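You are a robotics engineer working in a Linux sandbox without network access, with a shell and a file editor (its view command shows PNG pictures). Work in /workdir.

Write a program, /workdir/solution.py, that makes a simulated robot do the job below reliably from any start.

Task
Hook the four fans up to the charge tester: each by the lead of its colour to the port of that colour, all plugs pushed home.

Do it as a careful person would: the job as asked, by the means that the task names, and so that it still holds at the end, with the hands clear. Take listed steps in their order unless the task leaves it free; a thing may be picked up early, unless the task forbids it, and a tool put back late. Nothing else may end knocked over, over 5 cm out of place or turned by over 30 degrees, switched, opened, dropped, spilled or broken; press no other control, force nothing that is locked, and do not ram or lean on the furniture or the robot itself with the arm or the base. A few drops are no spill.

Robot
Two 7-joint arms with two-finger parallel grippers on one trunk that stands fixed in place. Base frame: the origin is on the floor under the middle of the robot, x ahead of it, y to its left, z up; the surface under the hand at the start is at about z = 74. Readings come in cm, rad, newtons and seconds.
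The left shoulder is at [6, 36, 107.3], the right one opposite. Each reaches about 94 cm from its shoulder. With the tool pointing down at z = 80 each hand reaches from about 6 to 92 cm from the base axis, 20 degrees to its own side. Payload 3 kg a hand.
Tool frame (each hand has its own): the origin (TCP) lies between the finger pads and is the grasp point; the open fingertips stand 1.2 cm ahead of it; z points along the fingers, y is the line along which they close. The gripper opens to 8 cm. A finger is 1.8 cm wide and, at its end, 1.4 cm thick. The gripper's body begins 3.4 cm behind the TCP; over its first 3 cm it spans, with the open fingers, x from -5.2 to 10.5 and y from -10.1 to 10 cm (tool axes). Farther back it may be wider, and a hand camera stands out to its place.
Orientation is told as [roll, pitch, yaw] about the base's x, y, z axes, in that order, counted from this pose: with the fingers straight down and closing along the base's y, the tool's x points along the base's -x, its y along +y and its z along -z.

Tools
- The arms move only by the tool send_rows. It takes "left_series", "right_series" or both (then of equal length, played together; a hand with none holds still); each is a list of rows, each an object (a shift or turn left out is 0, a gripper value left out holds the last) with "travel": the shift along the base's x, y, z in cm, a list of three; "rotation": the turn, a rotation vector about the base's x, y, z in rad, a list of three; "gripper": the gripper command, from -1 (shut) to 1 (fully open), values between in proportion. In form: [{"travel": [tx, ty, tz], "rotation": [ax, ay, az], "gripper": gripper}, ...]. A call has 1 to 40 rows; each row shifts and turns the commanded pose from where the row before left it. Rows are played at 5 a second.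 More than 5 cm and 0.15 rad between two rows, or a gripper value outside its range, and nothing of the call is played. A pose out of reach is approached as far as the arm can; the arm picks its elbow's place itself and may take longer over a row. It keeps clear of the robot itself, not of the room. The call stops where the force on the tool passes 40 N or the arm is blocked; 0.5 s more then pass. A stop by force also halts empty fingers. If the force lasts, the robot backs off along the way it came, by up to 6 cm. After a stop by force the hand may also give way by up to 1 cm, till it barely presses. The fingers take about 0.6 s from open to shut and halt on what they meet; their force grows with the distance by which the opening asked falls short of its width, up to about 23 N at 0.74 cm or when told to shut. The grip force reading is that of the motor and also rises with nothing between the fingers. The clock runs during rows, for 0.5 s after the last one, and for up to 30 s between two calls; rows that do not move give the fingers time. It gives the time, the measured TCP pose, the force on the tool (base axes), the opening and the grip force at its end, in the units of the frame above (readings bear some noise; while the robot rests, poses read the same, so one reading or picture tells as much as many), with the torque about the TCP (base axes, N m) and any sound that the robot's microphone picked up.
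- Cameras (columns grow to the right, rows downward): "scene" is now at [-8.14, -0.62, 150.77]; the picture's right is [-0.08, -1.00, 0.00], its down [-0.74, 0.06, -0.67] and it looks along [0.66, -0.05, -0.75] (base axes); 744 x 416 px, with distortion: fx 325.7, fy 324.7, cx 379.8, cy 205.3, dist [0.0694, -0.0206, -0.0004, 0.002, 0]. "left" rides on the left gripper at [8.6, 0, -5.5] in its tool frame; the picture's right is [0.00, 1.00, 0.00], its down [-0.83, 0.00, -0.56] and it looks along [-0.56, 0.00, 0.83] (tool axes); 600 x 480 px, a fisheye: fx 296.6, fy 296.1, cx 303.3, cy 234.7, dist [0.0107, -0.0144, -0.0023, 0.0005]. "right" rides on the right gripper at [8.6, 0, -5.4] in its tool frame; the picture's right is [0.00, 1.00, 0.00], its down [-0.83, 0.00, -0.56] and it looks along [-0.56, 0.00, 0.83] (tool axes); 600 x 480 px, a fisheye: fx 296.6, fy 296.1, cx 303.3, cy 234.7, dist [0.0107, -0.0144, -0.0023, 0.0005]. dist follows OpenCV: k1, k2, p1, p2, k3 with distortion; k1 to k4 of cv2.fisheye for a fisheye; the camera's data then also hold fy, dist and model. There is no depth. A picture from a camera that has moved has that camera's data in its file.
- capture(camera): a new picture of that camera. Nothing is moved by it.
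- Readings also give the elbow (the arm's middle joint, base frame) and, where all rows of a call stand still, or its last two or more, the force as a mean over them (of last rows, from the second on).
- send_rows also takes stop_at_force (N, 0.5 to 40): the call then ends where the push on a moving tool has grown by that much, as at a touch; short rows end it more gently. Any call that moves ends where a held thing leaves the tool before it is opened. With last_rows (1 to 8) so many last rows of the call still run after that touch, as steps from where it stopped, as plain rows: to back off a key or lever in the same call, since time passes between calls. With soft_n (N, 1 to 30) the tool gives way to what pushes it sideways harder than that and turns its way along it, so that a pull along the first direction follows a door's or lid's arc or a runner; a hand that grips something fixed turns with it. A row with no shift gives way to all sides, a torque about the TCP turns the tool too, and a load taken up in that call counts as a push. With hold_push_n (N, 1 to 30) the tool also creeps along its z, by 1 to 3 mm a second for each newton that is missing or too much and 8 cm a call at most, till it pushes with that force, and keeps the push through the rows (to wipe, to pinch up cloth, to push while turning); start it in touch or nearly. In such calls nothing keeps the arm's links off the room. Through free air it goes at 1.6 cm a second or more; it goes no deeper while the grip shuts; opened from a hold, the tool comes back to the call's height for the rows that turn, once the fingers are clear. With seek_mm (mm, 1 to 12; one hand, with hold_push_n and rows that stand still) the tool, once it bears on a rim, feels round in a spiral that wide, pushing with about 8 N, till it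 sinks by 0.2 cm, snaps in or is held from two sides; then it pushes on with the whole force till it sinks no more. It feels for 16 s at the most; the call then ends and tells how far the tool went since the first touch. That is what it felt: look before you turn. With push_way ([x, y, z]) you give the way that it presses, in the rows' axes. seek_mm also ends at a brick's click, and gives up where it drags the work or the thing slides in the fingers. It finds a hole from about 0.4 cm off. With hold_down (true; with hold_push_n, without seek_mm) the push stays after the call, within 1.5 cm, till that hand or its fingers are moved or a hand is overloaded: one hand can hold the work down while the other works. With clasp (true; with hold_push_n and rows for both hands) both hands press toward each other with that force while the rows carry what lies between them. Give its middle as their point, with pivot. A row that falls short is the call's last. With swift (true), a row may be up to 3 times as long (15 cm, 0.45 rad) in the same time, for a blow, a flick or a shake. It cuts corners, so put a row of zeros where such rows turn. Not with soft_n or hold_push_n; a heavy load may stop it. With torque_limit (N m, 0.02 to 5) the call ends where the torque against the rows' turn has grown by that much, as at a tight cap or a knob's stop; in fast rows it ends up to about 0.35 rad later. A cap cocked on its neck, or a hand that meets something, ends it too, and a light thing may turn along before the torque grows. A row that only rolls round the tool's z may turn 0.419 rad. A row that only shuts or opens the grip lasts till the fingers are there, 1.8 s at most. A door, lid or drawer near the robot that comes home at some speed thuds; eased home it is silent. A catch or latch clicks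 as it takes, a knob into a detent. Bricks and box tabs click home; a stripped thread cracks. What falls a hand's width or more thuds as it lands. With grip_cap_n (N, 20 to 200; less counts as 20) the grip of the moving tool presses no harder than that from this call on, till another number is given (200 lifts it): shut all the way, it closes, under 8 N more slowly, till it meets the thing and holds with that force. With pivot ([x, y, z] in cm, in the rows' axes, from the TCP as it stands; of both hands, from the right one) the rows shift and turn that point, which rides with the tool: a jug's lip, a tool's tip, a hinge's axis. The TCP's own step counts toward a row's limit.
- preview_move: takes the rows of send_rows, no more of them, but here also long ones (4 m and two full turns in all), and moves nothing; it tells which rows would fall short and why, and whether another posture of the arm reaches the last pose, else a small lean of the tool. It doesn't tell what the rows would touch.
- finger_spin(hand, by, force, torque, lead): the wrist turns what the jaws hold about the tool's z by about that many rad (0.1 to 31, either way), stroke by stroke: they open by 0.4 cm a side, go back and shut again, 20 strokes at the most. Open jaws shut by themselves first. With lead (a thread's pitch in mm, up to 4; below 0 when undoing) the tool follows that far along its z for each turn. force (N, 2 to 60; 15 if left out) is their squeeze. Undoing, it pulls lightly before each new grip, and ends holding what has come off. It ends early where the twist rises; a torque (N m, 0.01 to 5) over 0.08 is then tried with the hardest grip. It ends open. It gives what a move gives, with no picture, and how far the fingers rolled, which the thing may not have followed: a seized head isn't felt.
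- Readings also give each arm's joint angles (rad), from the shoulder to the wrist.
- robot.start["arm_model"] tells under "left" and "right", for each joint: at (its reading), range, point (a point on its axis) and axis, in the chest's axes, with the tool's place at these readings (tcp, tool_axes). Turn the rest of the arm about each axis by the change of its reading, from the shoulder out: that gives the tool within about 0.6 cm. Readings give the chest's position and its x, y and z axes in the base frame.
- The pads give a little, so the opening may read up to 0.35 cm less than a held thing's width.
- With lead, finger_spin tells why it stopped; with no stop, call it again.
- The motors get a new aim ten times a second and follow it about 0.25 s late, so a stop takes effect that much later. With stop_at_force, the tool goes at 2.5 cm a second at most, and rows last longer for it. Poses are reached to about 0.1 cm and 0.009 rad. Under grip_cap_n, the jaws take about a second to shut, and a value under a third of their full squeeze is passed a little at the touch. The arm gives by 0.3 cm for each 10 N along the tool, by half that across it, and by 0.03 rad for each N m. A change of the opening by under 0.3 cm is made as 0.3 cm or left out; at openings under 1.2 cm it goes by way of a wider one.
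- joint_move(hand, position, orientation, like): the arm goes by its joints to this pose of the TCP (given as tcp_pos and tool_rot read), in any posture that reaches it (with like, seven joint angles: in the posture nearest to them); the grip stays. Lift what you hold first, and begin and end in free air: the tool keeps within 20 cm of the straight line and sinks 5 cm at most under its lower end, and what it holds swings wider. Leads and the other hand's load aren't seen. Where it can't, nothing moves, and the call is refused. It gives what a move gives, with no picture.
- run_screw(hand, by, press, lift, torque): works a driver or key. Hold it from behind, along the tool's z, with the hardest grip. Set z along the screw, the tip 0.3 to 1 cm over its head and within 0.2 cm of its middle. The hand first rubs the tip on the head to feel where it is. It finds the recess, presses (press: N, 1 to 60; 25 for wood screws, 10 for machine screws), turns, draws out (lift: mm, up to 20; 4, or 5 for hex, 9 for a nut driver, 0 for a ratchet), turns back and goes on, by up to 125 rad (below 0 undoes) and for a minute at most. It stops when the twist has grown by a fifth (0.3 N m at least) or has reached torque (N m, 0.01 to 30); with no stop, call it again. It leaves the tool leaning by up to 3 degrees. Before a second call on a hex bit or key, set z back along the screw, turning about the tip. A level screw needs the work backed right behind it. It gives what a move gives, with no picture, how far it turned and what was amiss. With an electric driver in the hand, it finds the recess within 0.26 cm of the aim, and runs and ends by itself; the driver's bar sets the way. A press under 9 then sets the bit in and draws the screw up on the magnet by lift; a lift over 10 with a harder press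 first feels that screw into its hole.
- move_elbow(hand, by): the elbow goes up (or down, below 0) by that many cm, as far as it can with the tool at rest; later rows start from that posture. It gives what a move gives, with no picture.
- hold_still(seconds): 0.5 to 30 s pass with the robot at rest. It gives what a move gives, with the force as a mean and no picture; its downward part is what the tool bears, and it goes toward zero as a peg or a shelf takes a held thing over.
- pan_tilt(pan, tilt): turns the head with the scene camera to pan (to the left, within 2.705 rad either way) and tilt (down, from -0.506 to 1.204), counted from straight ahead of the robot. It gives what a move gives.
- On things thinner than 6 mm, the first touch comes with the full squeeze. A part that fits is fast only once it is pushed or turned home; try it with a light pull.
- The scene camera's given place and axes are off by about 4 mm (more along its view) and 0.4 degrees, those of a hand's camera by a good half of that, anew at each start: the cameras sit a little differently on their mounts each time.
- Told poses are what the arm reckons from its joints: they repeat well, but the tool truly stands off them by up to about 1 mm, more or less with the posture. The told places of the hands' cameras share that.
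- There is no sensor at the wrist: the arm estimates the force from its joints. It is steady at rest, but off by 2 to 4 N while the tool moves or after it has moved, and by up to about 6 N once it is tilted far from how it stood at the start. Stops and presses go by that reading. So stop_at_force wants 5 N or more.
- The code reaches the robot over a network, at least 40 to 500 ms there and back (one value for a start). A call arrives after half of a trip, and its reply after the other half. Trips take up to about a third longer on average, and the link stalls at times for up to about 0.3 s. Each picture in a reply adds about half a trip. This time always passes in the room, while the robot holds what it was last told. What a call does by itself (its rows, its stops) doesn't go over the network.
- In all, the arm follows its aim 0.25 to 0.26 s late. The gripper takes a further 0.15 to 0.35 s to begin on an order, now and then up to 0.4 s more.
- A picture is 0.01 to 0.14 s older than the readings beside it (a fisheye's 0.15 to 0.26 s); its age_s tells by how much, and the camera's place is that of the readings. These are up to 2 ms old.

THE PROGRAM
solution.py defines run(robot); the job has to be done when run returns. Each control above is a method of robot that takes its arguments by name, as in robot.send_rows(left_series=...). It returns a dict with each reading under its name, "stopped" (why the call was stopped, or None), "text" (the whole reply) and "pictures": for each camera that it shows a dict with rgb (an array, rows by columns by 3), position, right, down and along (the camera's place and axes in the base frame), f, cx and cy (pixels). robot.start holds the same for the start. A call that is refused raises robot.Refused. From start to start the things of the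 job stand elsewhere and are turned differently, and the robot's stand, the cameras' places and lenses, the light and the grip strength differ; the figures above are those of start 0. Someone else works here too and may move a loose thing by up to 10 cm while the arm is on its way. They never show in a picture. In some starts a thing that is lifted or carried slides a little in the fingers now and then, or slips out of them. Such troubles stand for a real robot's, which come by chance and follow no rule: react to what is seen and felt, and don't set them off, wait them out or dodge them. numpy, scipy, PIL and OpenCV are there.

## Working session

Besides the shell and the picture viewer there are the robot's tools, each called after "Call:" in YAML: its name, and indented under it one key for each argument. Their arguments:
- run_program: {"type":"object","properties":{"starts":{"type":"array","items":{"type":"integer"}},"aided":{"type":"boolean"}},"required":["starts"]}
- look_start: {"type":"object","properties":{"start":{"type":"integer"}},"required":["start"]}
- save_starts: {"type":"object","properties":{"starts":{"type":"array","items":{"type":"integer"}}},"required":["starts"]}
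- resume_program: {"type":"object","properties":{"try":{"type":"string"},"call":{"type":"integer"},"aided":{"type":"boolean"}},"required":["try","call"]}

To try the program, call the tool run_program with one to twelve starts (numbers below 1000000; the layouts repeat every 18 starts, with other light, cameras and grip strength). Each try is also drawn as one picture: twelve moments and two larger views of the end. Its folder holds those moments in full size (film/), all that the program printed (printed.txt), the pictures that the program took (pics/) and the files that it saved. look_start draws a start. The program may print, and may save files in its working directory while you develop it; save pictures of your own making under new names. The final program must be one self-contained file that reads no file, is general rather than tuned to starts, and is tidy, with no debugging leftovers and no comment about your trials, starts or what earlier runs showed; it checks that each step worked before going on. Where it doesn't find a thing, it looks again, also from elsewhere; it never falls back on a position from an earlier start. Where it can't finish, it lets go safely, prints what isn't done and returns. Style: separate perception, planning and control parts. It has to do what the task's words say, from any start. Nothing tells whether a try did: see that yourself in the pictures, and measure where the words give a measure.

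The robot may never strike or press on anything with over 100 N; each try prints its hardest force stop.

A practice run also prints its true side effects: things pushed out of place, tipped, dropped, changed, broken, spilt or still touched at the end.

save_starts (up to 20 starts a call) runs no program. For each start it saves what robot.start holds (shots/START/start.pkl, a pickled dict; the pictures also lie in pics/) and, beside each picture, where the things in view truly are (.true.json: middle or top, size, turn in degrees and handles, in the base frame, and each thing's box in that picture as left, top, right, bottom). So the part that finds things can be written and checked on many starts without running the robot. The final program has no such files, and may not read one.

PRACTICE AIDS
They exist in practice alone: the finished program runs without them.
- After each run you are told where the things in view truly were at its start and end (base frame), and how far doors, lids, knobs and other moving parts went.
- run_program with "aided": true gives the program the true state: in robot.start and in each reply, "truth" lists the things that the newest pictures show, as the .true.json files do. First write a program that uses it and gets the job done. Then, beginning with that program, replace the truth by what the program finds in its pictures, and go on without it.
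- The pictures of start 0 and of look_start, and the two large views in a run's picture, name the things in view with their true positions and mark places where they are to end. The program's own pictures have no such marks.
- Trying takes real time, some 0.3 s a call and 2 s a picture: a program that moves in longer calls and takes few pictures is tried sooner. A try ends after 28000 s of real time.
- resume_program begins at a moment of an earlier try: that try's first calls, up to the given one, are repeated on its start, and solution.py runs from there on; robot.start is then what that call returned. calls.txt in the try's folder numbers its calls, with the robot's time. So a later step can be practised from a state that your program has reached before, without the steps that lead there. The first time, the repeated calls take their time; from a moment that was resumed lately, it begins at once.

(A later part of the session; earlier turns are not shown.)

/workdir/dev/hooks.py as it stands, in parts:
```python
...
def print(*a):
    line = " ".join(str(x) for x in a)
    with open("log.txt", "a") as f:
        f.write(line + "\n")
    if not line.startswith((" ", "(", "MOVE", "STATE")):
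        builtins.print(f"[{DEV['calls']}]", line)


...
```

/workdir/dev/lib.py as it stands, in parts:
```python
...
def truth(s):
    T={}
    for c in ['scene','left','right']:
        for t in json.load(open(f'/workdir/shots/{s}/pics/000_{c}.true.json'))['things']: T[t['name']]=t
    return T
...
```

```bash
cd /workdir; cat src/20_view.py; cat src/30_bench.py
```

```text
# =============================================================================
# Perception
# =============================================================================

COLOUR_BLEED = 0.4   # pixels by which a coloured thing looks larger than it is


class View:
    """A picture with its camera model and the lead colours that it shows."""

    def __init__(self, picture, mount=None):
        u, _, vt = np.linalg.svd(np.array([picture[k] for k in ("right", "down", "along")], float).T)
        self.pose = Pose(np.array(picture["position"], float), u @ vt)
        if mount is not None:
            self.pose = self.pose.nudged(mount)
        self.focal = np.array([picture["f"], picture.get("fy", picture["f"])], float)
        self.centre = np.array([picture["cx"], picture["cy"]], float)
        self.dist = np.array(picture.get("dist", np.zeros(5)), float)
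        self.fisheye = picture.get("model") == "fisheye"
        self.rgb = np.asarray(picture["rgb"], np.float32)
        balanced = self.rgb / self._table_colour()
        self.grey = balanced.mean(axis=2)
        self.chroma = cv2.GaussianBlur(balanced - self.grey[..., None], (0, 0), 0.6)
        self.saturation = np.linalg.norm(self.chroma, axis=2) / (cv2.GaussianBlur(self.grey, (0, 0), 0.6) + 0.1)
        self.clear = np.ones(self.grey.shape, bool)
        self._known = {}

    def _table_colour(self):
        """The median colour of the grey pixels that look down."""
        rows, cols = np.mgrid[0:self.rgb.shape[0]:6, 0:self.rgb.shape[1]:6]
        pixels = cv2.blur(self.rgb, (5, 5))[rows, cols]
        level = pixels.mean(axis=-1)
        grey = (np.ptp(pixels, axis=-1) < 0.27 * level) & (level > 25) & (level < 170)
        hits = self.on_level(np.stack([cols, rows], axis=-1), TABLE_Z)
        on_table = grey & (np.abs(hits[..., 0] - 62) < 24) & (np.abs(hits[..., 1]) < 50) & (rows < 300)
        for chosen in (on_table, grey):
            if chosen.sum() > 100:
                return np.median(pixels[chosen], axis=0)
        return np.full(3, 80.0, np.float32)

    def _shades(self, colour):
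        if colour not in self._known:
            model = np.array(COLOURS[colour], np.float32)
            hue = model - model.mean()
            strength = float(np.linalg.norm(hue))
            along = self.chroma @ (hue / strength)
            alike = np.clip((along / (np.linalg.norm(self.chroma, axis=2) + 1e-6) - 0.78) / 0.1, 0, 1)
            purity = alike * self.saturation * (model.mean() / strength) * np.clip((along - 0.04) / 0.04, 0, 1)
            tint = np.clip((purity - 0.2) / 0.2, 0, 1) * along / strength
            nearby = cv2.getStructuringElement(cv2.MORPH_ELLIPSE, (7, 7))
            blend = np.sqrt(np.maximum(tint * purity, 0))
            cover = np.clip((blend / np.maximum(cv2.dilate(blend, nearby), 0.45) - 0.2) / 0.55, 0, 1)
            self._known[colour] = tint.astype(np.float32), cover.astype(np.float32)
        return self._known[colour]

    def tint(self, colour):
        """For each pixel how much of the colour it shows: about 1 on a well lit plug."""
        return self._shades(colour)[0]

    def cover(self, colour):
        """For each pixel the share that things of the colour cover, in light or shade."""
        return self._shades(colour)[1]

    def unhidden(self, boxes):
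        """The pixels that show neither the camera's own hand nor one of the boxes."""
        mask = self.clear.astype(np.uint8)
        for box in boxes:
            corners = box.corners(0.2)
            if self.pose.inner(corners)[:, 2].min() > 0:
                cv2.fillConvexPoly(mask, cv2.convexHull(np.round(self.project(corners)).astype(np.int32)), 0)
        return mask

    def mask_hand(self, tool, opening):
        """Leave out what lies outside the lens's circle or shows the hand."""
        rows, cols = np.indices(self.grey.shape)
        self.clear = np.hypot(cols - self.centre[0], rows - self.centre[1]) < 1.03 * self.focal[0]
        rim = self.project(tool.outer([(2.9, y, -HAND_BODY) for y in np.linspace(-14, 14, 29)]))
        self.clear &= rows < np.interp(cols[0], *rim.T)
        fingers = [Box(tool, (-0.9, min(s * y, s * (y + thick)), back), (0.9, max(s * y, s * (y + thick)), front))
                   for s in (1, -1) for y, thick, back, front in (
                       (opening / 2 - 0.05, 1.5, -1.0, FINGERTIP), (opening / 2 + 0.5, 2.5, -HAND_BODY, -0.8))]
        self.clear = self.unhidden(fingers) > 0

    def project(self, points):
        p = self.pose.inner(points)
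        k = self.dist
        if self.fisheye:
            r = np.maximum(np.hypot(p[..., 0], p[..., 1]), 1e-9)
            t = np.arctan2(r, p[..., 2])
            xy = p[..., :2] * (t * self._fisheye_gain(t) / r)[..., None]
        else:
            x, y = np.moveaxis(p[..., :2] / np.maximum(p[..., 2:], 1e-3), -1, 0)
            r2 = np.minimum(x * x + y * y, 3.0)
            gain = 1 + r2 * (k[0] + r2 * (k[1] + r2 * k[4]))
            xy = np.stack([x * gain + 2 * k[2] * x * y + k[3] * (r2 + 2 * x * x),
                           y * gain + 2 * k[3] * x * y + k[2] * (r2 + 2 * y * y)], axis=-1)
        return xy * self.focal + self.centre

    def _fisheye_gain(self, t):
        k, t2 = self.dist, t * t
        return 1 + t2 * (k[0] + t2 * (k[1] + t2 * (k[2] + t2 * k[3])))

    def rays(self, pixels):
        xy = (np.asarray(pixels, float) - self.centre) / self.focal
        if self.fisheye:
            radius = np.maximum(np.linalg.norm(xy, axis=-1), 1e-9)
            t = radius
            for _ in range(8):
                t = radius / self._fisheye_gain(t)
            d = np.concatenate([xy * (np.sin(t) / radius)[..., None], np.cos(t)[..., None]], axis=-1)
        else:
            xy = cv2.undistortPoints(xy.reshape(-1, 1, 2), np.eye(3), self.dist).reshape(xy.shape)
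            d = unit(np.concatenate([xy, np.ones_like(xy[..., :1])], axis=-1))
        return d @ self.pose.axes.T

    def on_level(self, pixels, z):
        d = self.rays(pixels)
        return self.pose.pos + d * ((z - self.pose.pos[2]) / np.minimum(d[..., 2:], -1e-3))

    def sample(self, image, points):
        """The image's values where a 2-D array of points shows; 0 outside the picture."""
        q = np.clip(self.project(points), -9999, 9999).astype(np.float32)
        return cv2.remap(np.asarray(image, np.float32), q[..., 0], q[..., 1], cv2.INTER_LINEAR)


def sheet(frame, first, second, step, axes=(0, 1)):
    """A grid of points in the plane of two of the frame's axes."""
    a = np.arange(first[0], first[1] + step / 2, step)
    b = np.arange(second[0], second[1] + step / 2, step)
    return frame.pos + a[:, None, None] * frame.axes[:, axes[0]] + b[None, :, None] * frame.axes[:, axes[1]]


def patch_mean(image, step, first, second):
    """At each cell the mean over the rectangle that spans these offsets from it."""
    size = [max(1, 2 * round(((b - a) / step - 1) / 2) + 1) for a, b in (first, second)]
    shift = [(a + b) / (2 * step) for a, b in (first, second)]
    mean = cv2.blur(np.asarray(image, np.float32), size[::-1], borderType=cv2.BORDER_CONSTANT)
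    return cv2.warpAffine(mean, np.float32([[1, 0, -shift[1]], [0, 1, -shift[0]]]), mean.shape[::-1])


def peak(score):
    return np.unravel_index(np.argmax(score), score.shape)


# Outline of the open hand's dark finger pad as its camera sees it (tool frame).
PAD_OUTLINE = np.array([
    (0.53, -5.17, 1.19), (0.55, -4.12, 1.21), (0.42, -3.98, 1.03), (0.32, -3.98, 0.86),
    (0.17, -3.74, 0.62), (-0.05, -3.70, 0.28), (-0.28, -3.92, -0.08), (-0.42, -3.84, -0.29),
    (-0.63, -3.93, -0.62), (-0.64, -4.71, -0.64), (-0.14, -5.53, 0.14)])


def fit_mount(view, tool):
    """How the hand camera sits off its told pose, from where it shows the open pads."""
    shade = cv2.GaussianBlur(np.sqrt(view.grey), (0, 0), 0.8)
    middles, seen = [], []
    for side in (1, -1):
        outline = tool.outer(PAD_OUTLINE * [1, side, 1])
        corners = view.project(outline)
        points, normals = [], []
        for a, b in zip(corners, np.roll(corners, -1, axis=0)):
            normal = side * unit([b[1] - a[1], a[0] - b[0]])
            count = max(1, int(np.linalg.norm(b - a) / 2))
            points += [a + (b - a) * (i + 0.5) / count for i in range(count)]
            normals += [normal] * count
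        shift = np.zeros(2)
        for span, step in ((24, 1.0), (1.2, 0.1)):
            offsets = np.arange(-span, span + step / 2, step)
            shifts = shift + np.array(list(itertools.product(offsets, offsets)))
            edge = shifts[:, None] + np.array(points)
            outside, inside = (ndimage.map_coordinates(shade, np.moveaxis((edge + s * np.array(normals))[..., ::-1], -1, 0), order=1)
                               for s in (1.2, -1.2))
            contrast = np.tanh((outside - inside) / 0.3).mean(axis=1)
            shift = shifts[np.argmax(contrast)]
        if contrast.max() < 0.3:
            return None
        middles.append(outline.mean(axis=0))
        seen.append(view.project(middles[-1]) + shift)
    sights = view.rays(seen) @ view.pose.axes
    spread = np.array([0.15, 0.15, 0.3, 0.004, 0.004, 0.004])

    def misfit(step):
        off = unit(view.pose.nudged(step * spread).inner(middles)) - sights
        return np.concatenate([off.ravel() / 0.001, step])
    return least_squares(misfit, np.zeros(6)).x * spread


@dataclass
class Bench:
    """The fixed things. Each frame's x points into the sockets."""
    frame: Pose                 # on the table, under the middle of the tester's front
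    sockets: dict               # (colour, kind) -> frame in the socket's mouth
    table: Box = None

    def fixtures(self):
        boxes = [Box(self.frame, (0, y, 0), (14, y + 5.4, TESTER_TOP)) for y in (-10.8, -5.4, 0, 5.4)]
        for (_, kind), socket in self.sockets.items():
            if kind == "narrow":
                foot = Pose(at_height(socket.pos, 0), socket.axes)
                boxes += [Box(foot, (0, -1.8, 2.4), (12, 1.8, FAN_TOP)),        # handle
                          Box(foot, (1.0, -2.7, 0), (12, 2.7, 3.0)),            # cradle
                          Box(foot, (4.0, -2.7, 0), (6.0, 2.7, FAN_TOP + 0.4)),  # strap
                          Box(foot, (11, -4.9, 0), (21, 4.9, FAN_TOP + 1.3))]   # head
        return boxes


def overlay(views, image_of, points):
    """Mean, over the views that cover each point, of their images there."""
    total = sum(v.sample(image_of(v) * v.clear, points) for v in views)
    count = sum(v.sample(v.clear, points) for v in views)
    return total / np.maximum(count, 1)


def find_tester(views):
    """Rough frame of the tester and its ports' colours from right to left, or None."""
    step, best = 0.4, (0.3, None)
    slots = (np.arange(4) - 1.5) * PORT_PITCH
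    for heading in np.radians(np.arange(-32, 33, 2)):
        frame = Pose(at_height((70, 0), TESTER_TOP), turned(heading))
        points = sheet(frame, (-35, 45), (-60, 60), step)
        white = overlay(views, lambda v: (v.grey > 1.9) & (v.saturation < 0.1), points)
        plate = patch_mean(white, step, (5, 12), (-10, 10))
        label = {}
        for colour in COLOURS:
            shown = overlay(views, lambda v: np.minimum(v.tint(colour) / 0.3, 1) * (v.grey > 1.3), points)
            for i, y in enumerate(slots):
                label[colour, i] = patch_mean(shown, step, (0.8, 4.0), (y - 2.2, y + 2.2))
        for order in itertools.permutations(COLOURS):
            labels = np.array([label[colour, i] for i, colour in enumerate(order)])
            score = plate * (labels.mean(axis=0) + labels.min(axis=0)) / 2
            if score.max() > best[0]:
                best = (score.max(), (Pose(at_height(points[peak(score)], 0), frame.axes), order))
    return best[1]


def find_fan(views, tester, colour):
    """Rough frame of the socket in that fan's handle, or None."""
    step, best = 0.25, (0.45, None)
    half = FAN_WIDTH / 2
    for turn in np.radians(np.arange(-15, 16, 3)):
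        frame = Pose(at_height(tester.pos, FAN_TOP), turned(tester.heading + turn))
        points = sheet(frame, (-20, 40), (-50, 50), step)
        shown = overlay(views, lambda v: np.minimum(v.tint(colour) / 0.3, 1) * (v.grey > 1.2), points)
        grip = patch_mean(shown, step, (0, 4), (-half, half))
        neck = patch_mean(shown, step, (6, 11), (-half, half))
        head = patch_mean(shown, step, (13, 20), (-4, 4))
        around = (patch_mean(shown, step, (0, 10), (half, half + 1)) + patch_mean(shown, step, (0, 10), (-half - 1, -half))
                  + patch_mean(shown, step, (-1.5, 0), (-half, half)) + patch_mean(shown, step, (4.2, 5.7), (-half, half)))
        score = np.sqrt(np.maximum(grip * neck, 0)) * np.minimum(head / 0.2, 1) - around / 6
        if score.max() > best[0]:
            best = (score.max(), Pose(at_height(points[peak(score)], SOCKET_HEIGHT), frame.axes))
    return best[1]


def find_bench(views):
    """Rough places of all eight sockets from far views, or None."""
    tester = find_tester(views)
    if tester is None:
        return None
    frame, order = tester
    sockets = {}
    for i, colour in enumerate(order):
        sockets[colour, "wide"] = Pose(frame.outer([0, (i - 1.5) * PORT_PITCH, SOCKET_HEIGHT]), frame.axes)
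        sockets[colour, "narrow"] = find_fan(views, frame, colour)
    return Bench(frame, sockets) if all(s is not None for s in sockets.values()) else None


def spot_socket(view, socket, kind, search):
    """Where the view shows the socket's dark mouth in the plane of its face, or None."""
    colour, step = kind[0], 0.02
    w, h = np.array(SOCKET_SIZE[kind[1]]) / 2 + 0.05
    points = sheet(socket, (-search - w - 0.4, search + w + 0.4), (-search - h - 0.4, search + h + 0.4), step, (1, 2))
    tint = view.sample(view.tint(colour), points)
    sides = np.array([patch_mean(tint, step, *span) for span in (
        ((-w - 0.35, -w), (-h, h)), ((w, w + 0.35), (-h, h)), ((-w, w), (-h - 0.35, -h)), ((-w, w), (h, h + 0.35)))])
    score = (sides.min(axis=0) - patch_mean(tint, step, (-w, w), (-h, h))) / (sides.max(axis=0) + 0.03)
    rough = peak(score)
    if score[rough] < 0.3:
        return None
    local = socket.inner(points) - socket.inner(points[rough])
    close = (np.abs(local[..., 1]) < w + 0.25) & (np.abs(local[..., 2]) < h + 0.25)
    grey = view.sample(view.grey, points)[close]
    dark, light = np.percentile(grey, (10, 75))
    weight = np.clip(((light - grey) / max(light - dark, 1e-3) - 0.3) / 0.4, 0, 1)
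    return weight @ points[close] / weight.sum() if weight.any() else None


def fan_heading(view, socket, colour):
    """The way from the fan's socket to the middle of its round head, or None."""
    step = 0.05
    points = sheet(Pose(socket.outer([16.0, 0, 0]), socket.axes), (-8, 8), (0.6, 2.0), step, (1, 2))
    across = view.sample(view.tint(colour), points).mean(axis=1)
    shown = np.flatnonzero(across > 0.4 * np.percentile(across, 65))
    if len(shown) == 0 or not 8.0 < (shown[-1] - shown[0]) * step < 11.0:
        return None
    return bearing((points[shown[0], 0] + points[shown[-1], 0]) / 2 - socket.pos)


def locate_socket(views, rough, key):
    """The socket's frame from the near views that show its mouth, or None."""
    sights = []
    for view in views:
        x, y, _ = rough.inner(view.pose.pos)
        spot = spot_socket(view, rough, key, 1.2) if abs(y) < -1.15 * x else None
        if spot is not None:
            sights.append((abs(y), view, unit(spot - view.pose.pos)))
    if len(sights) < 2:
        return None

    def misfit(p):
        off = [np.cross(p - view.pose.pos, ray) / 0.08 for _, view, ray in sights]
        return np.concatenate(off + [(p - rough.pos) / [1.0, 1.0, 0.15]])
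    fit = least_squares(misfit, rough.pos, loss="soft_l1")
    socket = Pose(fit.x, rough.axes)
    print(key, len(sights), fit.x.round(2), np.abs(fit.fun).max().round(1))  # DEV
    if np.abs(fit.fun).max() > 5:
        return None
    if key[1] == "narrow":
        heading = fan_heading(min(sights, key=lambda s: s[0])[1], socket, key[0])
        if heading is not None:
            socket.axes = turned(heading)
    return socket


def align_ports(bench):
    """Set the tester's frame and its ports' axes by the row of the ports."""
    keys = [key for key in bench.sockets if key[1] == "wide"]
    row = bench.frame.inner([bench.sockets[key].pos for key in keys])
    slope = np.polyfit(row[:, 1], row[:, 0], 1)[0]
    bench.frame = Pose(at_height(bench.frame.outer(row.mean(axis=0)), 0), turned(bench.frame.heading - math.atan(slope)))
    for key in keys:
        bench.sockets[key].axes = bench.frame.axes


def find_table(views, frame):
    """The stretch of the grey table top that lies before the fixtures."""
    step = 0.4
    points = sheet(frame, (-60, -2), (-80, 80), step)
    grey = overlay(views, lambda v: (cv2.blur(v.saturation, (5, 5)) < 0.065) & (np.abs(v.grey - 1) < 0.45), points)
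    depth, across = frame.inner(points[:, 0])[:, 0], frame.inner(points[0])[:, 1]

    def edge(places, share):
        """The first place, going outward, where the top has ended."""
        ended = np.flatnonzero(ndimage.maximum_filter1d(share, 5) < 0.45)
        return places[max(ended[0] - 2, 0)] if len(ended) else places[-1]
    ahead = depth < -15
    front = edge(depth[ahead][::-1], grey[ahead][:, np.abs(across) < 45].mean(axis=1)[::-1])
    share = grey[depth > front + 2].mean(axis=0)
    left, right = across > 25, across < -25
    return Box(frame, (front, edge(across[right][::-1], share[right][::-1]), -50), (50, edge(across[left], share[left]), 50))
```

```bash
cd /workdir; cat src/40_plugs.py; cat dev/hooks.py dev/build.py dev/lib.py dev/ed.py dev/brief.sh dev/part.sh dev/t_plan.py
```

```text
@dataclass
class Plug:
    """A plug's frame lies in the middle of its coloured body, with x toward the metal tip."""
    colour: str
    kind: str
    pose: Pose
    misfit: float = 0.0

    @property
    def key(self):
        return self.colour, self.kind

    @property
    def mate(self):
        """The key of the plug at the lead's other end."""
        return self.colour, KINDS[1 - KINDS.index(self.kind)]

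    @property
    def on_edge(self):
        return abs(self.pose.axes[2, 2]) < 0.7

    @property
    def width(self):
        return PLUG_HEIGHT if self.on_edge else PLUG_WIDTH[self.kind]

    def box(self):
        half = np.array([PLUG_LENGTH, PLUG_WIDTH[self.kind], PLUG_HEIGHT]) / 2
        return Box(self.pose, tuple(-half - [PLUG_BOOT, 0, 0]), tuple(half + [PLUG_TIP[self.kind], 0, 0]))


@dataclass
class Scene:
    """The loose plugs, the seated ones, and by colour the places on the table where leads show."""
    plugs: list = field(default_factory=list)
    seated: list = field(default_factory=list)
    cords: dict = field(default_factory=dict)
    _others: dict = field(default_factory=dict)

    def room(self, points, colour):
        """How far each point lies from the nearest lead of another colour."""
        if colour not in self._others:
            others = np.vstack([[[1e3, 1e3, 0]]] + [c for name, c in self.cords.items() if name != colour])
            self._others[colour] = cKDTree(others[:, :2])
        return self._others[colour].query(np.asarray(points)[..., :2])[0]

    def updated(self, near, plug, radius):
        """This scene with the plug, and the leads round it, as a nearer view shows them."""
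        def within(points):
            return np.linalg.norm(points - plug.pose.pos, axis=-1) < radius
        cords = {colour: np.vstack([old[~within(old)], near.cords[colour][within(near.cords[colour])]])
                 for colour, old in self.cords.items()}
        return Scene([plug] + [other for other in self.plugs if other.key != plug.key], self.seated, cords)


def seat(socket):
    """The frame of a plug that is home in the socket."""
    return Pose(socket.outer([-PLUG_LENGTH / 2 - 0.05, 0, 0]), socket.axes)


def plug_solids(kind):
    """Corner points of the plug's rounded body, its boot and the first bit of its cord."""
    radius = 0.16
    core = np.array([PLUG_LENGTH, PLUG_WIDTH[kind], PLUG_HEIGHT]) / 2 - radius
    corner = core + radius * unit([(1, 0, 0), (0, 1, 0), (0, 0, 1), (1, 1, 0), (1, 0, 1), (0, 1, 1), (1, 1, 1)])
    body = np.vstack([corner * signs for signs in itertools.product((1, -1), repeat=3)])

    def rings(*levels):
        return np.array([(x, r * math.cos(a), r * math.sin(a)) for x, r in levels for a in np.arange(10) * math.pi / 5])
    return body, rings((-1.3, 0.41), (-2.3, 0.28)), rings((-2.2, 0.2), (-2.9, 0.2))


def metal_tip(kind):
    w, h = np.array(SOCKET_SIZE[kind]) / 2
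    return np.array(list(itertools.product((PLUG_LENGTH / 2, PLUG_LENGTH / 2 + PLUG_TIP[kind]), (-w, w), (-h, h))))


def outline_distance(view, pose, solids, pixels):
    """Signed distance of the pixels from the solids' outline in the view."""
    distances = []
    for solid in solids:
        hull = cv2.convexHull(view.project(pose.outer(solid)).astype(np.float32))[:, 0].astype(float)
        normals = unit((np.roll(hull, -1, axis=0) - hull)[:, ::-1] * [1, -1])
        distances.append((pixels @ normals.T - (hull * normals).sum(axis=1)).max(axis=1))
    return np.min(distances, axis=0)


def fit_plug(view, usable, guess, spread):
    """Fit the plug's outline to the view.

    spread tells how far off the guess may be, as shifts and turns in the
    plug's own axes. The misfit is the wrongly covered share of the outline's area.
    """
    solids, spread = plug_solids(guess.kind), np.asarray(spread, float)
    scale = view.focal[0] / np.linalg.norm(guess.pose.pos - view.pose.pos)
    middle = view.project(guess.pose.pos)
    foreign = np.max([view.cover(c) for c in COLOURS if c != guess.colour], axis=0)
    rows, cols = np.nonzero(usable * (cv2.dilate(foreign, None) < 0.5))
    near = np.hypot(cols - middle[0], rows - middle[1]) < 3.2 * scale
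    rows, cols = rows[near], cols[near]
    pixels = np.stack([cols, rows], axis=1).astype(float)

    def drawn(step, chosen, soft):
        distance = outline_distance(view, guess.pose.nudged(step[:6] * spread), solids, pixels[chosen])
        return np.clip(0.5 - (distance - COLOUR_BLEED - 0.2 * step[6]) / soft, 0, 1)

    step = np.zeros(7)
    for blur in (0.22 * scale, 0.08 * scale, 0.5):
        soft = 2.5 * math.hypot(blur, 0.7)
        pose = guess.pose.nudged(step[:6] * spread)
        judged = np.linalg.norm(pixels - view.project(pose.outer([-3.3, 0, 0])), axis=1) > np.linalg.norm(
            np.subtract(*view.project(pose.outer([(-3.3, 0, 0), (-2.2, 0, 0)]))))
        if pose.inner(view.pose.pos)[0] > PLUG_LENGTH:
            judged &= outline_distance(view, pose, [metal_tip(guess.kind)], pixels) > 1
        stride = max(1, int(blur))
        chosen = judged & (np.abs(outline_distance(view, pose, solids, pixels)) < 1.5 * soft + 1)
        chosen &= (rows % stride == 0) & (cols % stride == 0)
        if chosen.sum() < 12:
            return Plug(guess.colour, guess.kind, guess.pose, 9.0)
        seen = cv2.GaussianBlur(view.cover(guess.colour), (0, 0), blur)[rows, cols]

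        def misfit(s):
            return np.concatenate([(drawn(s - 1, chosen, soft) - seen[chosen]) * stride, s - 1])
        step = least_squares(misfit, step + 1, diff_step=0.01, max_nfev=12, xtol=1e-3, ftol=1e-3).x - 1
    judged &= outline_distance(view, pose, solids, pixels) < 0.4 * scale
    model = drawn(step, judged, soft)
    wrong = np.square(model - seen[judged]).sum() + np.square(step).sum()
    return Plug(guess.colour, guess.kind, guess.pose.nudged(step[:6] * spread), wrong / max(model.sum(), 1))


def lying(place, heading, kind, on_edge=False):
    """The frame of a plug that rests on the table."""
    height = (PLUG_WIDTH[kind] if on_edge else PLUG_HEIGHT) / 2
    return Pose(at_height(place, height), turned(heading, 0, math.pi / 2 * on_edge))


def thick_ends(cover, points, step):
    """Places and headings in a top view where a lead ends in something like a plug."""
    def block(xs, ys):
        return np.array(list(itertools.product(xs, ys))) / step
    parts = ((block(np.linspace(-1.1, 1.1, 7), (-0.5, -0.25, 0, 0.25, 0.5)), 1.0),
             (block(np.linspace(-1.1, 1.1, 5), (-1.5, -1.2, 1.2, 1.5)), -0.6),
             (block((1.8, 2.2, 2.6), (-0.6, -0.3, 0, 0.3, 0.6)), -0.7),
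             (block((-1.9, -2.3), (-0.8, 0.8)), -0.4),
             (block((-1.7, -2.1, -2.5, -2.9), (0,)), 0.25))
    disc = cv2.getStructuringElement(cv2.MORPH_ELLIPSE, (round(1.4 / step) | 1,) * 2).astype(np.float32)
    thick = cv2.filter2D(cover, -1, disc / disc.sum())
    first = bearing(points[1, 0] - points[0, 0])
    shifts = block(np.linspace(-0.9, 0.9, 9), np.linspace(-0.9, 0.9, 9))
    angles = np.radians(np.arange(0, 360, 8))
    spins = np.array([turned(a)[:2, :2].T for a in angles])
    ends = []
    for _ in range(6):
        cell = peak(thick)
        if thick[cell] < 0.62:
            break
        cv2.circle(thick, (int(cell[1]), int(cell[0])), round(2.2 / step), 0, -1)
        score = sum(weight * ndimage.map_coordinates(
            cover, np.moveaxis(np.array(cell) + shifts[:, None, None] + part @ spins, -1, 0), order=1).mean(axis=-1)
            for part, weight in parts)
        i, j = peak(score)
        if score[i, j] > 0.65:
            place = points[cell] + turned(first) @ [*(shifts[i] * step), 0]
            ends.append((score[i, j], place, first + angles[j]))
    return [end[1:] for end in sorted(ends, key=lambda end: -end[0])]


def read_plug(view, usable, colour, place, heading, close):
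    """The fits of each kind of plug, lying flat or, in a close view, on edge; best first."""
    fits = []
    for kind, on_edge in itertools.product(KINDS, (False, True) if close else (False,)):
        spread = (1, 0.05, 1, 0.03, 0.3, 0.04) if on_edge else (1, 1, 0.05, 0.03, 0.04, 0.3)
        plug = fit_plug(view, usable, Plug(colour, kind, lying(place, heading, kind, on_edge)), spread)
        plug.misfit += 0.004 * on_edge
        fits.append(plug)
    return sorted(fits, key=lambda plug: plug.misfit)


def read_scene(views, points, boxes, wanted, close=False):
    """Map the leads over the grid of points and find the wanted plugs, given as keys."""
    step = np.linalg.norm(points[1, 0] - points[0, 0])
    usable = [view.unhidden(boxes) for view in views]
    ranges = np.array([np.where(view.sample(mask, points) > 0.5, np.linalg.norm(points - view.pose.pos, axis=-1), 1e3)
                       for view, mask in zip(views, usable)])
    nearest = np.argmin(ranges, axis=0)
    scene = Scene()
    for colour in COLOURS:
        cover = np.choose(nearest, [v.sample(v.cover(colour) * mask, points) for v, mask in zip(views, usable)])
        _, labels, stats, _ = cv2.connectedComponentsWithStats((cover > 0.5).astype(np.uint8))
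        scene.cords[colour] = points[(labels > 0) & (stats[labels, cv2.CC_STAT_AREA] * step ** 2 > 0.4)]
        kinds = [kind for kind in KINDS if (colour, kind) in wanted]
        readings = []
        for place, heading in thick_ends(cover, points, step)[:3] if kinds else []:
            i = nearest[peak(-np.linalg.norm(points - place, axis=-1))]
            fits = read_plug(views[i], usable[i], colour, place, heading, close)
            if fits[0].misfit < 0.45 and all(np.linalg.norm(fits[0].pose.pos - r[0].pose.pos) > 1.0 for r in readings):
                readings.append([plug for plug in fits if plug.kind in kinds])
        count = min(len(readings), len(kinds))
        choices = [plugs for some in itertools.combinations(readings, count) for plugs in itertools.product(*some)
                   if len({plug.kind for plug in plugs}) == count]
        scene.plugs += min(choices, key=lambda plugs: sum(plug.misfit for plug in plugs))
    return scene



def read_hold(view, tool, plug, hold):
    """The held plug's frame in the tool's, given where it should be; None if it isn't there."""
    guess = Plug(plug.colour, plug.kind, tool @ hold)
    fit = fit_plug(view, np.ones_like(view.clear), guess, (0.3, 0.03, 0.15, 0.01, 0.08, 0.01))
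    print("      hold misfit", round(fit.misfit, 3), guess.pose.inner(fit.pose.pos).round(2), (guess.pose.turn_to(fit.pose) @ guess.pose.axes).round(3))  # DEV
    return squared(tool.inverse() @ fit.pose) if fit.misfit < 0.25 else None


def squared(hold):
    """A plug's frame in the tool's, as the pads set it: midway between them and flat to them."""
    x = unit(hold.axes[:, 0] * [1, 0, 1])
    y = np.array([0.0, np.sign(hold.axes[1, 1]), 0.0])
    return Pose(hold.pos * [1, 0, 1], np.array([x, y, np.cross(x, y)]).T)


def seat_gap(views, bench, key):
    """How far the plug stands out of its seat, seen from above; inf if it isn't in the socket."""
    home = seat(bench.sockets[key])
    view = min(views, key=lambda v: np.linalg.norm(v.pose.pos - home.pos))
    fit = fit_plug(view, view.unhidden(bench.fixtures()), Plug(*key, home), (0.5, 0.15, 0.02, 0.01, 0.02, 0.03))
    x, y, _ = home.inner(fit.pose.pos)
    print("      seat", key, round(fit.misfit, 3), round(-x, 2), round(y, 2))  # DEV
    return -x if fit.misfit < 0.4 and abs(y) < 0.6 and x > -1.2 else math.inf


# ---- development hooks ----
import builtins, pickle, base64
DEV = {"calls": 0, "truth": {}, "log": []}
RESUME = None
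np.set_printoptions(precision=3, suppress=True, linewidth=220)


def print(*a):
    line = " ".join(str(x) for x in a)
    with open("log.txt", "a") as f:
        f.write(line + "\n")
    if not line.startswith((" ", "(", "MOVE", "STATE")):
        builtins.print(f"[{DEV['calls']}]", line)


def dev_sent(arms, series):
    DEV["calls"] += 1
    r = arms.readings
    for h in series:
        print("     #%d" % DEV["calls"], r["time"], h[0], r[h + "_tcp_pos"], r[h + "_tool_rot"], "F", r[h + "_wrist_force"], r[h + "_opening"], r[h + "_grasp_force"], "q", *np.round(r[h + "_joint angles"], 1), *[l[:230].replace("; the commanded pose is now the measured one", "") for l in r["text"].splitlines() if not l.startswith(("left_", "right_", "chest", "head", "time", "left joints", "right joints"))])


def dev_looked(arms, hand, reply):
    DEV["calls"] += 1
    print("     #%d look" % DEV["calls"], hand, arms.opening(hand))
    for t in reply.get("truth", []):
        DEV["truth"][t["name"]] = t


def dev_plug(tag, plug):
    t = DEV["truth"].get(f"{plug.kind} {plug.colour} plug")
    extra = ""
    if t:
        extra = f"true-est {plug.pose.inner(t['centre']).round(2)} dyaw {math.degrees(wrap(math.radians(t['yaw'] + 90) - plug.pose.heading)):.0f} tilt {t['tilt']} z {t['foot_top_z']}"
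    print("  ", tag, plug.key, plug.pose.pos.round(1), f"{math.degrees(plug.pose.heading):.0f} rise {math.degrees(math.asin(plug.pose.axes[2, 0])):.0f}", "EDGE" if plug.on_edge else "", f"{plug.misfit:.3f}", extra)


def dev_scene(job, scene):
    for p in scene.plugs:
        dev_plug("seen", p)
    lost = set(job.bench.sockets) - job.home - {p.key for p in scene.plugs}
    if lost:
        print("   unseen", lost)


def dev_trace(job, hand):
    if TRACE:
        DEV["calls"] += 1
        r = job.arms.robot.capture(camera="scene")
        print("     #%d scene" % DEV["calls"], [(t["name"], t["centre"], t["yaw"], t["tilt"]) for t in r.get("truth", []) if "plug" in t["name"] and (t["centre"][2] > 78 or abs(t["tilt"] - 90) > 10)])


def dev_state(job):
    b = job.bench
    flat = lambda p: (p.pos.tolist(), p.heading)
    print("STATE", DEV["calls"], repr(dict(frame=flat(b.frame), sockets={k: flat(s) for k, s in b.sockets.items()}, home=sorted(job.home), failures=dict(job.failures), calls=DEV["calls"], mounts={h: None if m is None else m.tolist() for h, m in job.arms.mounts.items()})))


def dev_bench(state):
    pose = lambda f: Pose(np.array(f[0]), turned(f[1]))
    return Bench(pose(state["frame"]), {k: pose(s) for k, s in state["sockets"].items()})


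def dev_resume(job):
    if RESUME is None:
        return False
    job.bench = dev_bench(RESUME)
    job.home = set(RESUME["home"])
    job.failures.update(RESUME["failures"])
    job.arms.mounts = {h: None if m is None else np.array(m) for h, m in RESUME["mounts"].items()}
    DEV["calls"] = RESUME["calls"]
    return True


TRACE = False
#!/usr/bin/env python3
"""build.py [final] [trace] [resume=RUN:CALL] [extra=file]"""
import sys,glob,re,subprocess
src=''.join(open(f).read() for f in sorted(glob.glob('/workdir/src/*.py')))
a=sys.argv[1:]
if 'final' in a:
    src=''.join(l.replace('#FINAL ','') for l in src.splitlines(True) if not l.rstrip().endswith('# DEV'))
else:
    src+=open('/workdir/dev/hooks.py').read()
    if 'trace' in a: src+='TRACE = True\n'
    for x in a:
        if x.startswith('resume='):
            run,call=x[7:].split(':')
            log=glob.glob(f'/workdir/runs/{run}/**/log.txt',recursive=True)[0]
            src+='RESUME = '+[l for l in open(log) if l.startswith(f'STATE {call} ')][0].split(' ',2)[2]
        if x.startswith('extra='): src+=open(x[6:]).read()
open('/workdir/solution.py','w').write(src);compile(src,'solution.py','exec')
print(len(src.splitlines()),'lines');subprocess.run('date')
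import glob,pickle,json,sys,os,numpy as np
for _f in sorted(glob.glob('/workdir/src/*.py')):
    exec(compile(open(_f).read(),_f,'exec'))
from util import load,save,montage
np.set_printoptions(precision=3,suppress=True,linewidth=200)
def start(s): return pickle.load(open(f'/workdir/shots/{s}/start.pkl','rb'))
def truth(s):
    T={}
    for c in ['scene','left','right']:
        for t in json.load(open(f'/workdir/shots/{s}/pics/000_{c}.true.json'))['things']: T[t['name']]=t
    return T
def toolof(d,h): return Pose(np.array(d[h+'_tcp_pos'],float),tool_axes(*d[h+'_tool_rot'][::-1]))
def handviews(d):
    vs=[]
    for h in HANDS:
        v=View(d['pictures'][h],fit_mount(View(d['pictures'][h]),toolof(d,h)));v.mask_hand(toolof(d,h),8);vs.append(v)
    return vs
_CAM=Pose(np.array([8.57,0.0,-5.5]),np.array([[0,1,0],[-0.827,0,-0.562],[-0.562,0,0.827]]).T)
def runview(path,mount=None,opening=8):
    p=load(path);v=View(p,mount)
    if v.fisheye:
        v.tool=View(p).pose@_CAM.inverse();v.mask_hand(v.tool,opening)
    return v
def runmounts(run):
    out={}
    for h in HANDS:
        v=runview(f'{run}/pics/000_{h}');out[h]=fit_mount(v,v.tool)
    return out
def trueplug(t):
    k,c,_=t['name'].split();hd=math.radians(t['yaw']+90)
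    return Plug(c,k,Pose(np.array(t['centre'])-direction(hd)*(0.2 if k=='wide' else 0.1),turned(hd)))
def drawplug(v,p,r=50,s=4):
    m=np.round(v.project(p.pose.pos)).astype(int)
    im=cv2.resize(cv2.getRectSubPix(v.rgb.astype(np.uint8),(2*r+1,2*r+1),(float(m[0]),float(m[1]))),None,fx=s,fy=s,interpolation=cv2.INTER_CUBIC)
    for so in plug_solids(p.kind):
        q=(v.project(p.pose.outer(so))-m+r+0.5)*s-0.5
        cv2.polylines(im,[cv2.convexHull(np.round(q).astype(np.int32))],True,(255,0,0),1)
    cv2.putText(im,f'{p.kind} {p.misfit:.3f}',(3,15),0,0.5,(255,255,255),1)
    return im
import re,ast
exec(open('/workdir/dev/hooks.py').read().split('def dev_bench')[1].split('def dev_resume')[0].join(['def dev_bench','']))
class Run:
    def __init__(s,name):
        s.dir=glob.glob(f'/workdir/runs/{name}')[0];s.lines=open(s.dir+'/log.txt').read().splitlines()
        s.states={int(l.split()[1]):eval(l.split(' ',2)[2]) for l in s.lines if l.startswith('STATE')}
        s.mounts={h:None for h in HANDS}
        if s.states:
            st=next(iter(s.states.values()));s.bench=dev_bench(st);s.mounts={h:np.array(m) for h,m in st['mounts'].items()}
            s.bench.table=Box(s.bench.frame,(-34,-60.4,-50),(50,60.4,50))
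        s.looks={int(m[1]):(m[2],float(m[3]),i) for i,l in enumerate(s.lines) for m in [re.match(r'\s+#(\d+) look (\w+) ([\d.]+)',l)] if m}
        caps=[int(m[1]) for l in s.lines for m in [re.match(r'\s+#(\d+) (look|scene)',l)] if m]
        fs=sorted((f for f in glob.glob(s.dir+'/pics/*.png')),key=lambda f:int(os.path.basename(f).split('_')[0]))
        s.files=dict(zip(caps,fs[-len(caps):])); assert len(fs)>=len(caps)
    def view(s,n):
        h,o,_=s.looks[n];assert h in s.files[n];return runview(s.files[n],s.mounts[h],o)
    def state(s,n): return s.states[max(k for k in s.states if k<=n)]
    def before(s,i,pat): return next(l for l in s.lines[i::-1] if re.search(pat,l))
    def followed(s,pat): return [n for n,(h,o,i) in s.looks.items() if i+1<len(s.lines) and re.search(pat,s.lines[i+1])]
def sub(path, a, b):
    path='/workdir/'+path
    s=open(path).read(); assert s.count(a)==1,(path,s.count(a),a); open(path,'w').write(s.replace(a,b,1))
def cut(path, a, b, new):
    """replace from the start of a up to the start of b (None: the end)"""
    path='/workdir/'+path
    s=open(path).read(); assert s.count(a)==1,(path,s.count(a),a); i=s.index(a); j=len(s) if b is None else s.index(b,i)
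    open(path,'w').write(s[:i]+new+s[j:])
#!/bin/bash
# brief.sh RUN : moves and setbacks with call numbers
awk '/^ +#/{n=$1} /^MOVE|^The|^Stop|unseen|pushed False|pop/{print n, $0}' /workdir/runs/$1/log.txt | sed 's/ q [-0-9. ]*/ /; s/  */ /g' | cut -c1-${2:-170}
#!/bin/bash
# part.sh RUN from to
awk "/#$2 /,/#$3 /" /workdir/runs/$1/log.txt | grep -vE "${4:-seen|STATE|options}" | sed 's/ q [-0-9. ]*/ /; s/  */ /g' | cut -c1-250
from lib import *
import time
for s in (13,10,2):
    run=f'../runs/007_start{s}';M=runmounts(run)
    fs=[f for f in sorted(glob.glob(run+'/pics/*.png')) if '/000_' not in f][:2]
    vs=[runview(f,M['left' if 'left' in f else 'right']) for f in fs]
    b=find_bench(handviews(start(s))+vs)
    tb=b.table=find_table(vs,b.frame);print(b.frame.pos,tb.low,tb.high)
    sc=read_scene(vs,sheet(b.frame.shifted(0.55*UP),(tb.low[0],15),(tb.low[1],tb.high[1]),0.15),b.fixtures(),set(b.sockets))
    for p in sc.plugs:
        t0=time.time();ms=Planner(sc,b,collections.Counter()).moves(p)
        print(p.key,b.frame.inner(p.pose.pos).round(1),round(time.time()-t0,2),[(m.grasp.hand,m.grasp.style,m.grasp.stance.pitch,round(float(m.cost),1),bool(m.lay) and b.frame.inner(m.lay[7].pos).round(),m.rest and b.frame.inner(m.rest.pos).round()) for m in ms[:2]])
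    Planner(sc,b,collections.Counter()).next_move()
```

```bash
cd /workdir; ls runs; ls runs/014_start13 | head; cd dev; ./brief.sh 014_start13 2>&1 || bash brief.sh 014_start13
```

```text
002_start0
003_start0
004_start0
005_start0
007_start10
007_start13
007_start2
008_start13
009_start13
010_start0
010_start13
011_start0
011_start13
012_start0
012_start10
012_start13
013_start0
014_start0
014_start10
014_start13
calls.txt
film
film.png
log.txt
pics
printed.txt
solution.py
#27 MOVE ('pink', 'wide') left ahead [44.87 24.06 75.33 1.6 0. 0. ] cost 0.3 lay None
#45 MOVE ('pink', 'narrow') left ahead [50.2 28.3 75.33 1.43 0. 0. ] cost 0.0 None
#61 MOVE ('green', 'wide') left ahead [36.57 20.68 75.33 1.6 0. 0. ] cost 1.9 lay None
#79 MOVE ('green', 'narrow') left ahead [38.04 36.04 75.33 1.71 0. 0. ] cost 1.4 None
#95 MOVE ('blue', 'wide') right ahead [ 42.71 -34.57 75.33 -1.6 0. 0. ] cost 0.1 lay None
#113 MOVE ('blue', 'narrow') right ahead [ 41.87 -50.87 75.33 -1.56 0. 0. ] cost 0.0 None
#129 MOVE ('yellow', 'wide') right lengthwise [ 59.34 -40.23 75.69 3.12 0.15 0. ] cost 4.8 [ 46.21 -47.96 75.89 2.79 0.15 0. ]
#130 The wide yellow plug needs another go: the hand didn't get over it.
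#139 MOVE ('yellow', 'wide') right lengthwise [ 59.33 -40.23 75.69 3.12 0.15 0. ] cost 6.0 [ 46.21 -47.96 75.89 2.8 0.15 0. ]
#141 The wide yellow plug needs another go: the fingers met something beside it.
#150 MOVE ('yellow', 'wide') right lengthwise [ 59.32 -40.22 75.69 3.12 0.15 0. ] cost 7.1 [ 48.21 -49.97 75.89 2.86 0.15 0. ]
#151 The wide yellow plug needs another go: the hand didn't get over it.
#160 MOVE ('yellow', 'wide') right lengthwise [ 59.3 -40.23 75.69 3.12 0.15 0. ] cost 10.8 [ 48.21 -49.97 75.89 2.86 0.15 0. ]
#161 The wide yellow plug needs another go: the hand didn't get over it.
#170 MOVE ('yellow', 'wide') right lengthwise [ 59.31 -40.24 75.69 3.12 0.15 0. ] cost 12.0 [ 48.21 -49.97 75.89 2.86 0.15 0. ]
#172 The wide yellow plug needs another go: the fingers met something beside it.
#181 MOVE ('yellow', 'narrow') left lengthwise [60.77 11.03 75.66 -3.16 0.25 0. ] cost 13.2 [53.05 22.65 75.86 -2.96 0.25 0.01]
#182 The narrow yellow plug needs another go: the hand didn't get over it.
#191 MOVE ('yellow', 'wide') right lengthwise [ 59.33 -40.24 75.69 3.12 0.15 0. ] cost 13.2 [ 48.2 -47.97 75.89 2.84 0.15 0. ]
#193 #193 509.9 r [59.32, -40.3, 76.75] [0.002, 0.147, 3.114] F [-0.4, 2.4, 0.3] 6.39 0.1 heard: pop stopped in row 6 (right hand): the force on the tool changed by as mu
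#193 The wide yellow plug needs another go: the fingers met something beside it.
#205 MOVE ('yellow', 'narrow') left lengthwise [60.79 11.28 75.66 -3.15 0.25 0. ] cost 14.4 [52.98 22.85 75.86 -2.95 0.25 0.01]
#206 The narrow yellow plug needs another go: the hand didn't get over it.
#207 #207 555.7 l [48.48, 11.21, 75.73] [-0.011, 0.241, 3.131] F [-4.1, 2.4, 8.0] 6.34 0.1 heard: pop
#215 MOVE ('yellow', 'narrow') left lengthwise [60.78 11.29 75.66 -3.15 0.25 0. ] cost 15.6 [52.96 22.84 75.86 -2.95 0.25 0.01]
#216 The narrow yellow plug needs another go: the hand didn't get over it.
#227 MOVE ('green', 'narrow') left ahead [57.28 10.12 75.42 -0.06 -0.25 0. ] cost 0.5 None
#243 MOVE ('yellow', 'narrow') left lengthwise [60.77 11.27 75.66 -3.14 0.25 0. ] cost 16.8 [52.88 22.78 75.86 -2.94 0.25 0.01]
#244 The narrow yellow plug needs another go: the hand didn't get over it.
#253 MOVE ('yellow', 'narrow') left lengthwise [60.76 11.3 75.66 -3.15 0.25 0. ] cost 18.0 [52.92 22.84 75.86 -2.95 0.25 0. ]
#254 The narrow yellow plug needs another go: the hand didn't get over it.
#255 #255 682.1 l [48.31, 11.3, 75.67] [-0.012, 0.245, 3.137] F [-2.5, 0.0, 5.3] 6.37 0.0 heard: pop
```

View /workdir/runs/014_start13/film.png

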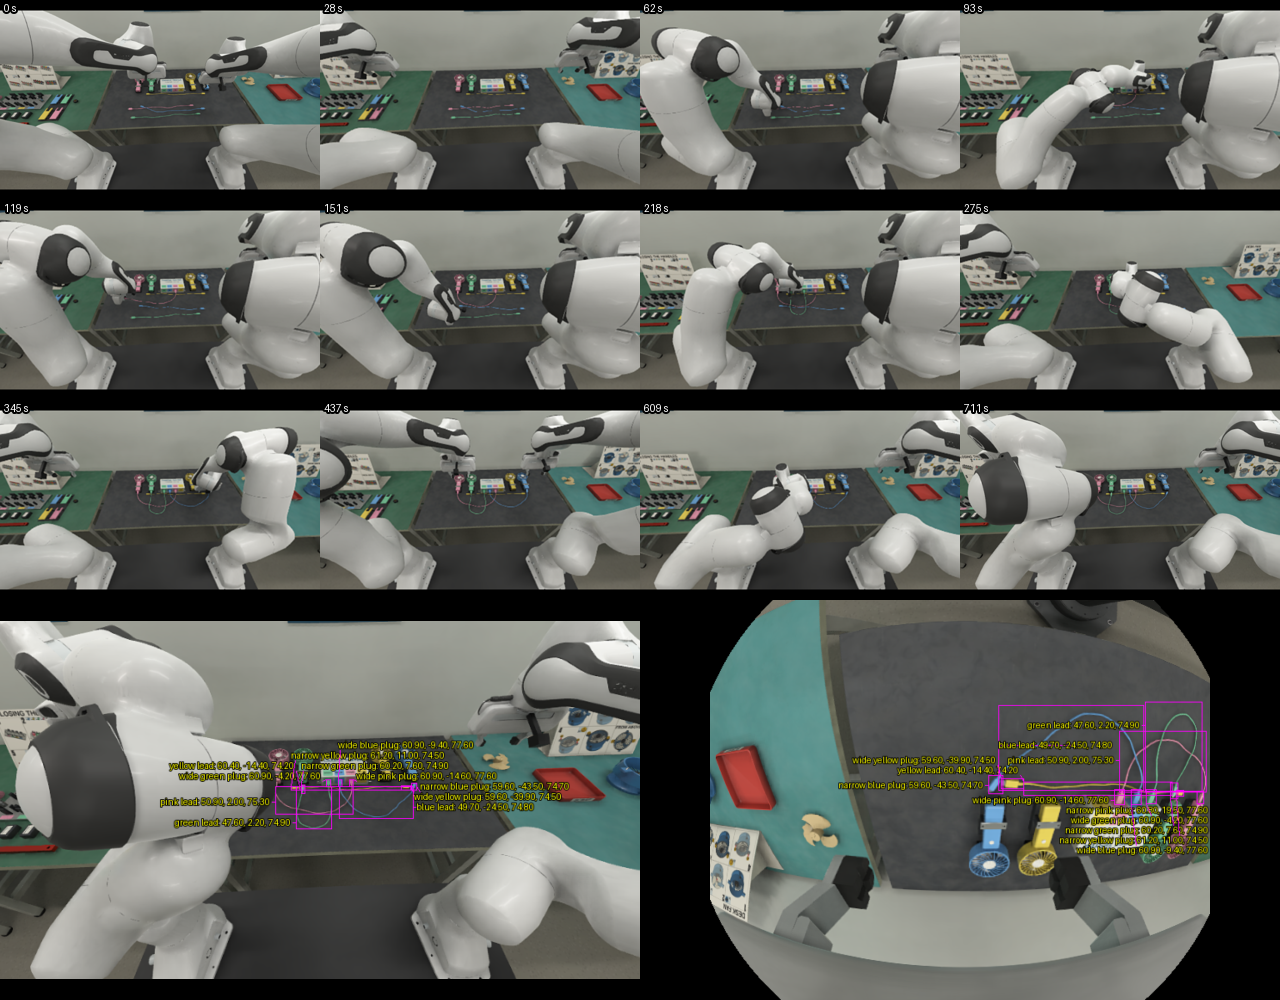

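```bash
cd /workdir; ls shots | wc -l; ls shots/0 shots/0/pics; cat dev/util.py; cat > dev/t_layouts.py <<'E'
from lib import *
for s in range(18):
    T=truth(s)
    t=[v for k,v in T.items() if 'tester' in k][0]
    if s==0: print(list(T.keys()));print(t)
    print(s,t['centre'] if 'centre' in t else t,t.get('yaw'))
E
cd dev; python3 t_layouts.py
```

```text
36
shots/0:
pics
start.pkl

shots/0/pics:
000_left.json
000_left.png
000_left.true.json
000_right.json
000_right.png
000_right.true.json
000_scene.json
000_scene.png
000_scene.true.json
import sys, json, glob, os, pickle
sys.path.insert(0,'/workdir/dev')
from base import *
def load(path):
    path=path.replace('.png','').replace('.json','')
    d=json.load(open(path+'.json')); d['rgb']=cv2.imread(path+'.png')[:,:,::-1].copy(); return d
def save(name,rgb): cv2.imwrite('/workdir/pics/'+name+'.png',np.ascontiguousarray(np.clip(rgb,0,255).astype(np.uint8)[:,:,::-1]))
def montage(ims,cols):
    h=max(i.shape[0] for i in ims); w=max(i.shape[1] for i in ims)
    rows=(len(ims)+cols-1)//cols
    M=np.zeros((rows*h,cols*w,3),np.uint8)
    for k,i in enumerate(ims):
        if i.ndim==2: i=np.dstack([i]*3)
        M[k//cols*h:k//cols*h+i.shape[0],k%cols*w:k%cols*w+i.shape[1]]=np.clip(i,0,255)
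    return M
def tri(vs,pxs):
    A=np.zeros((3,3));b=np.zeros(3)
    for v,p in zip(vs,pxs):
        d=v.rays(p);M=np.eye(3)-np.outer(d,d);A+=M;b+=M@v.pos
    X=np.linalg.solve(A,b)
    return X,[np.round(v.project(X)-p,1) for v,p in zip(vs,pxs)]
np.set_printoptions(precision=3,suppress=True,linewidth=200)
def rect(v,o,eu,ev,ru,rv,res,grid=1.0):
    us=np.arange(ru[0],ru[1],res);vs=np.arange(rv[0],rv[1],res)
    P=np.array(o,float)+us[None,:,None]*np.array(eu,float)+vs[:,None,None]*np.array(ev,float)
    q=v.project(P).astype(np.float32)
    im=cv2.remap(v.rgb,q[...,0],q[...,1],cv2.INTER_CUBIC)
    if grid:
        for a in np.arange(np.ceil(ru[0]/grid)*grid,ru[1],grid):
            for b in np.arange(np.ceil(rv[0]/grid)*grid,rv[1],grid):
                cv2.circle(im,(int(round((a-ru[0])/res)),int(round((b-rv[0])/res))),3 if a==0 and b==0 else 1,(255,0,0),-1)
    return imTraceback (most recent call last):
  File "/workdir/dev/t_layouts.py", line 4, in <module>
    t=[v for k,v in T.items() if 'tester' in k][0]
      ~~~~~~~~~~~~~~~~~~~~~~~~~~~~~~~~~~~~~~~~~^^^
IndexError: list index out of range
```

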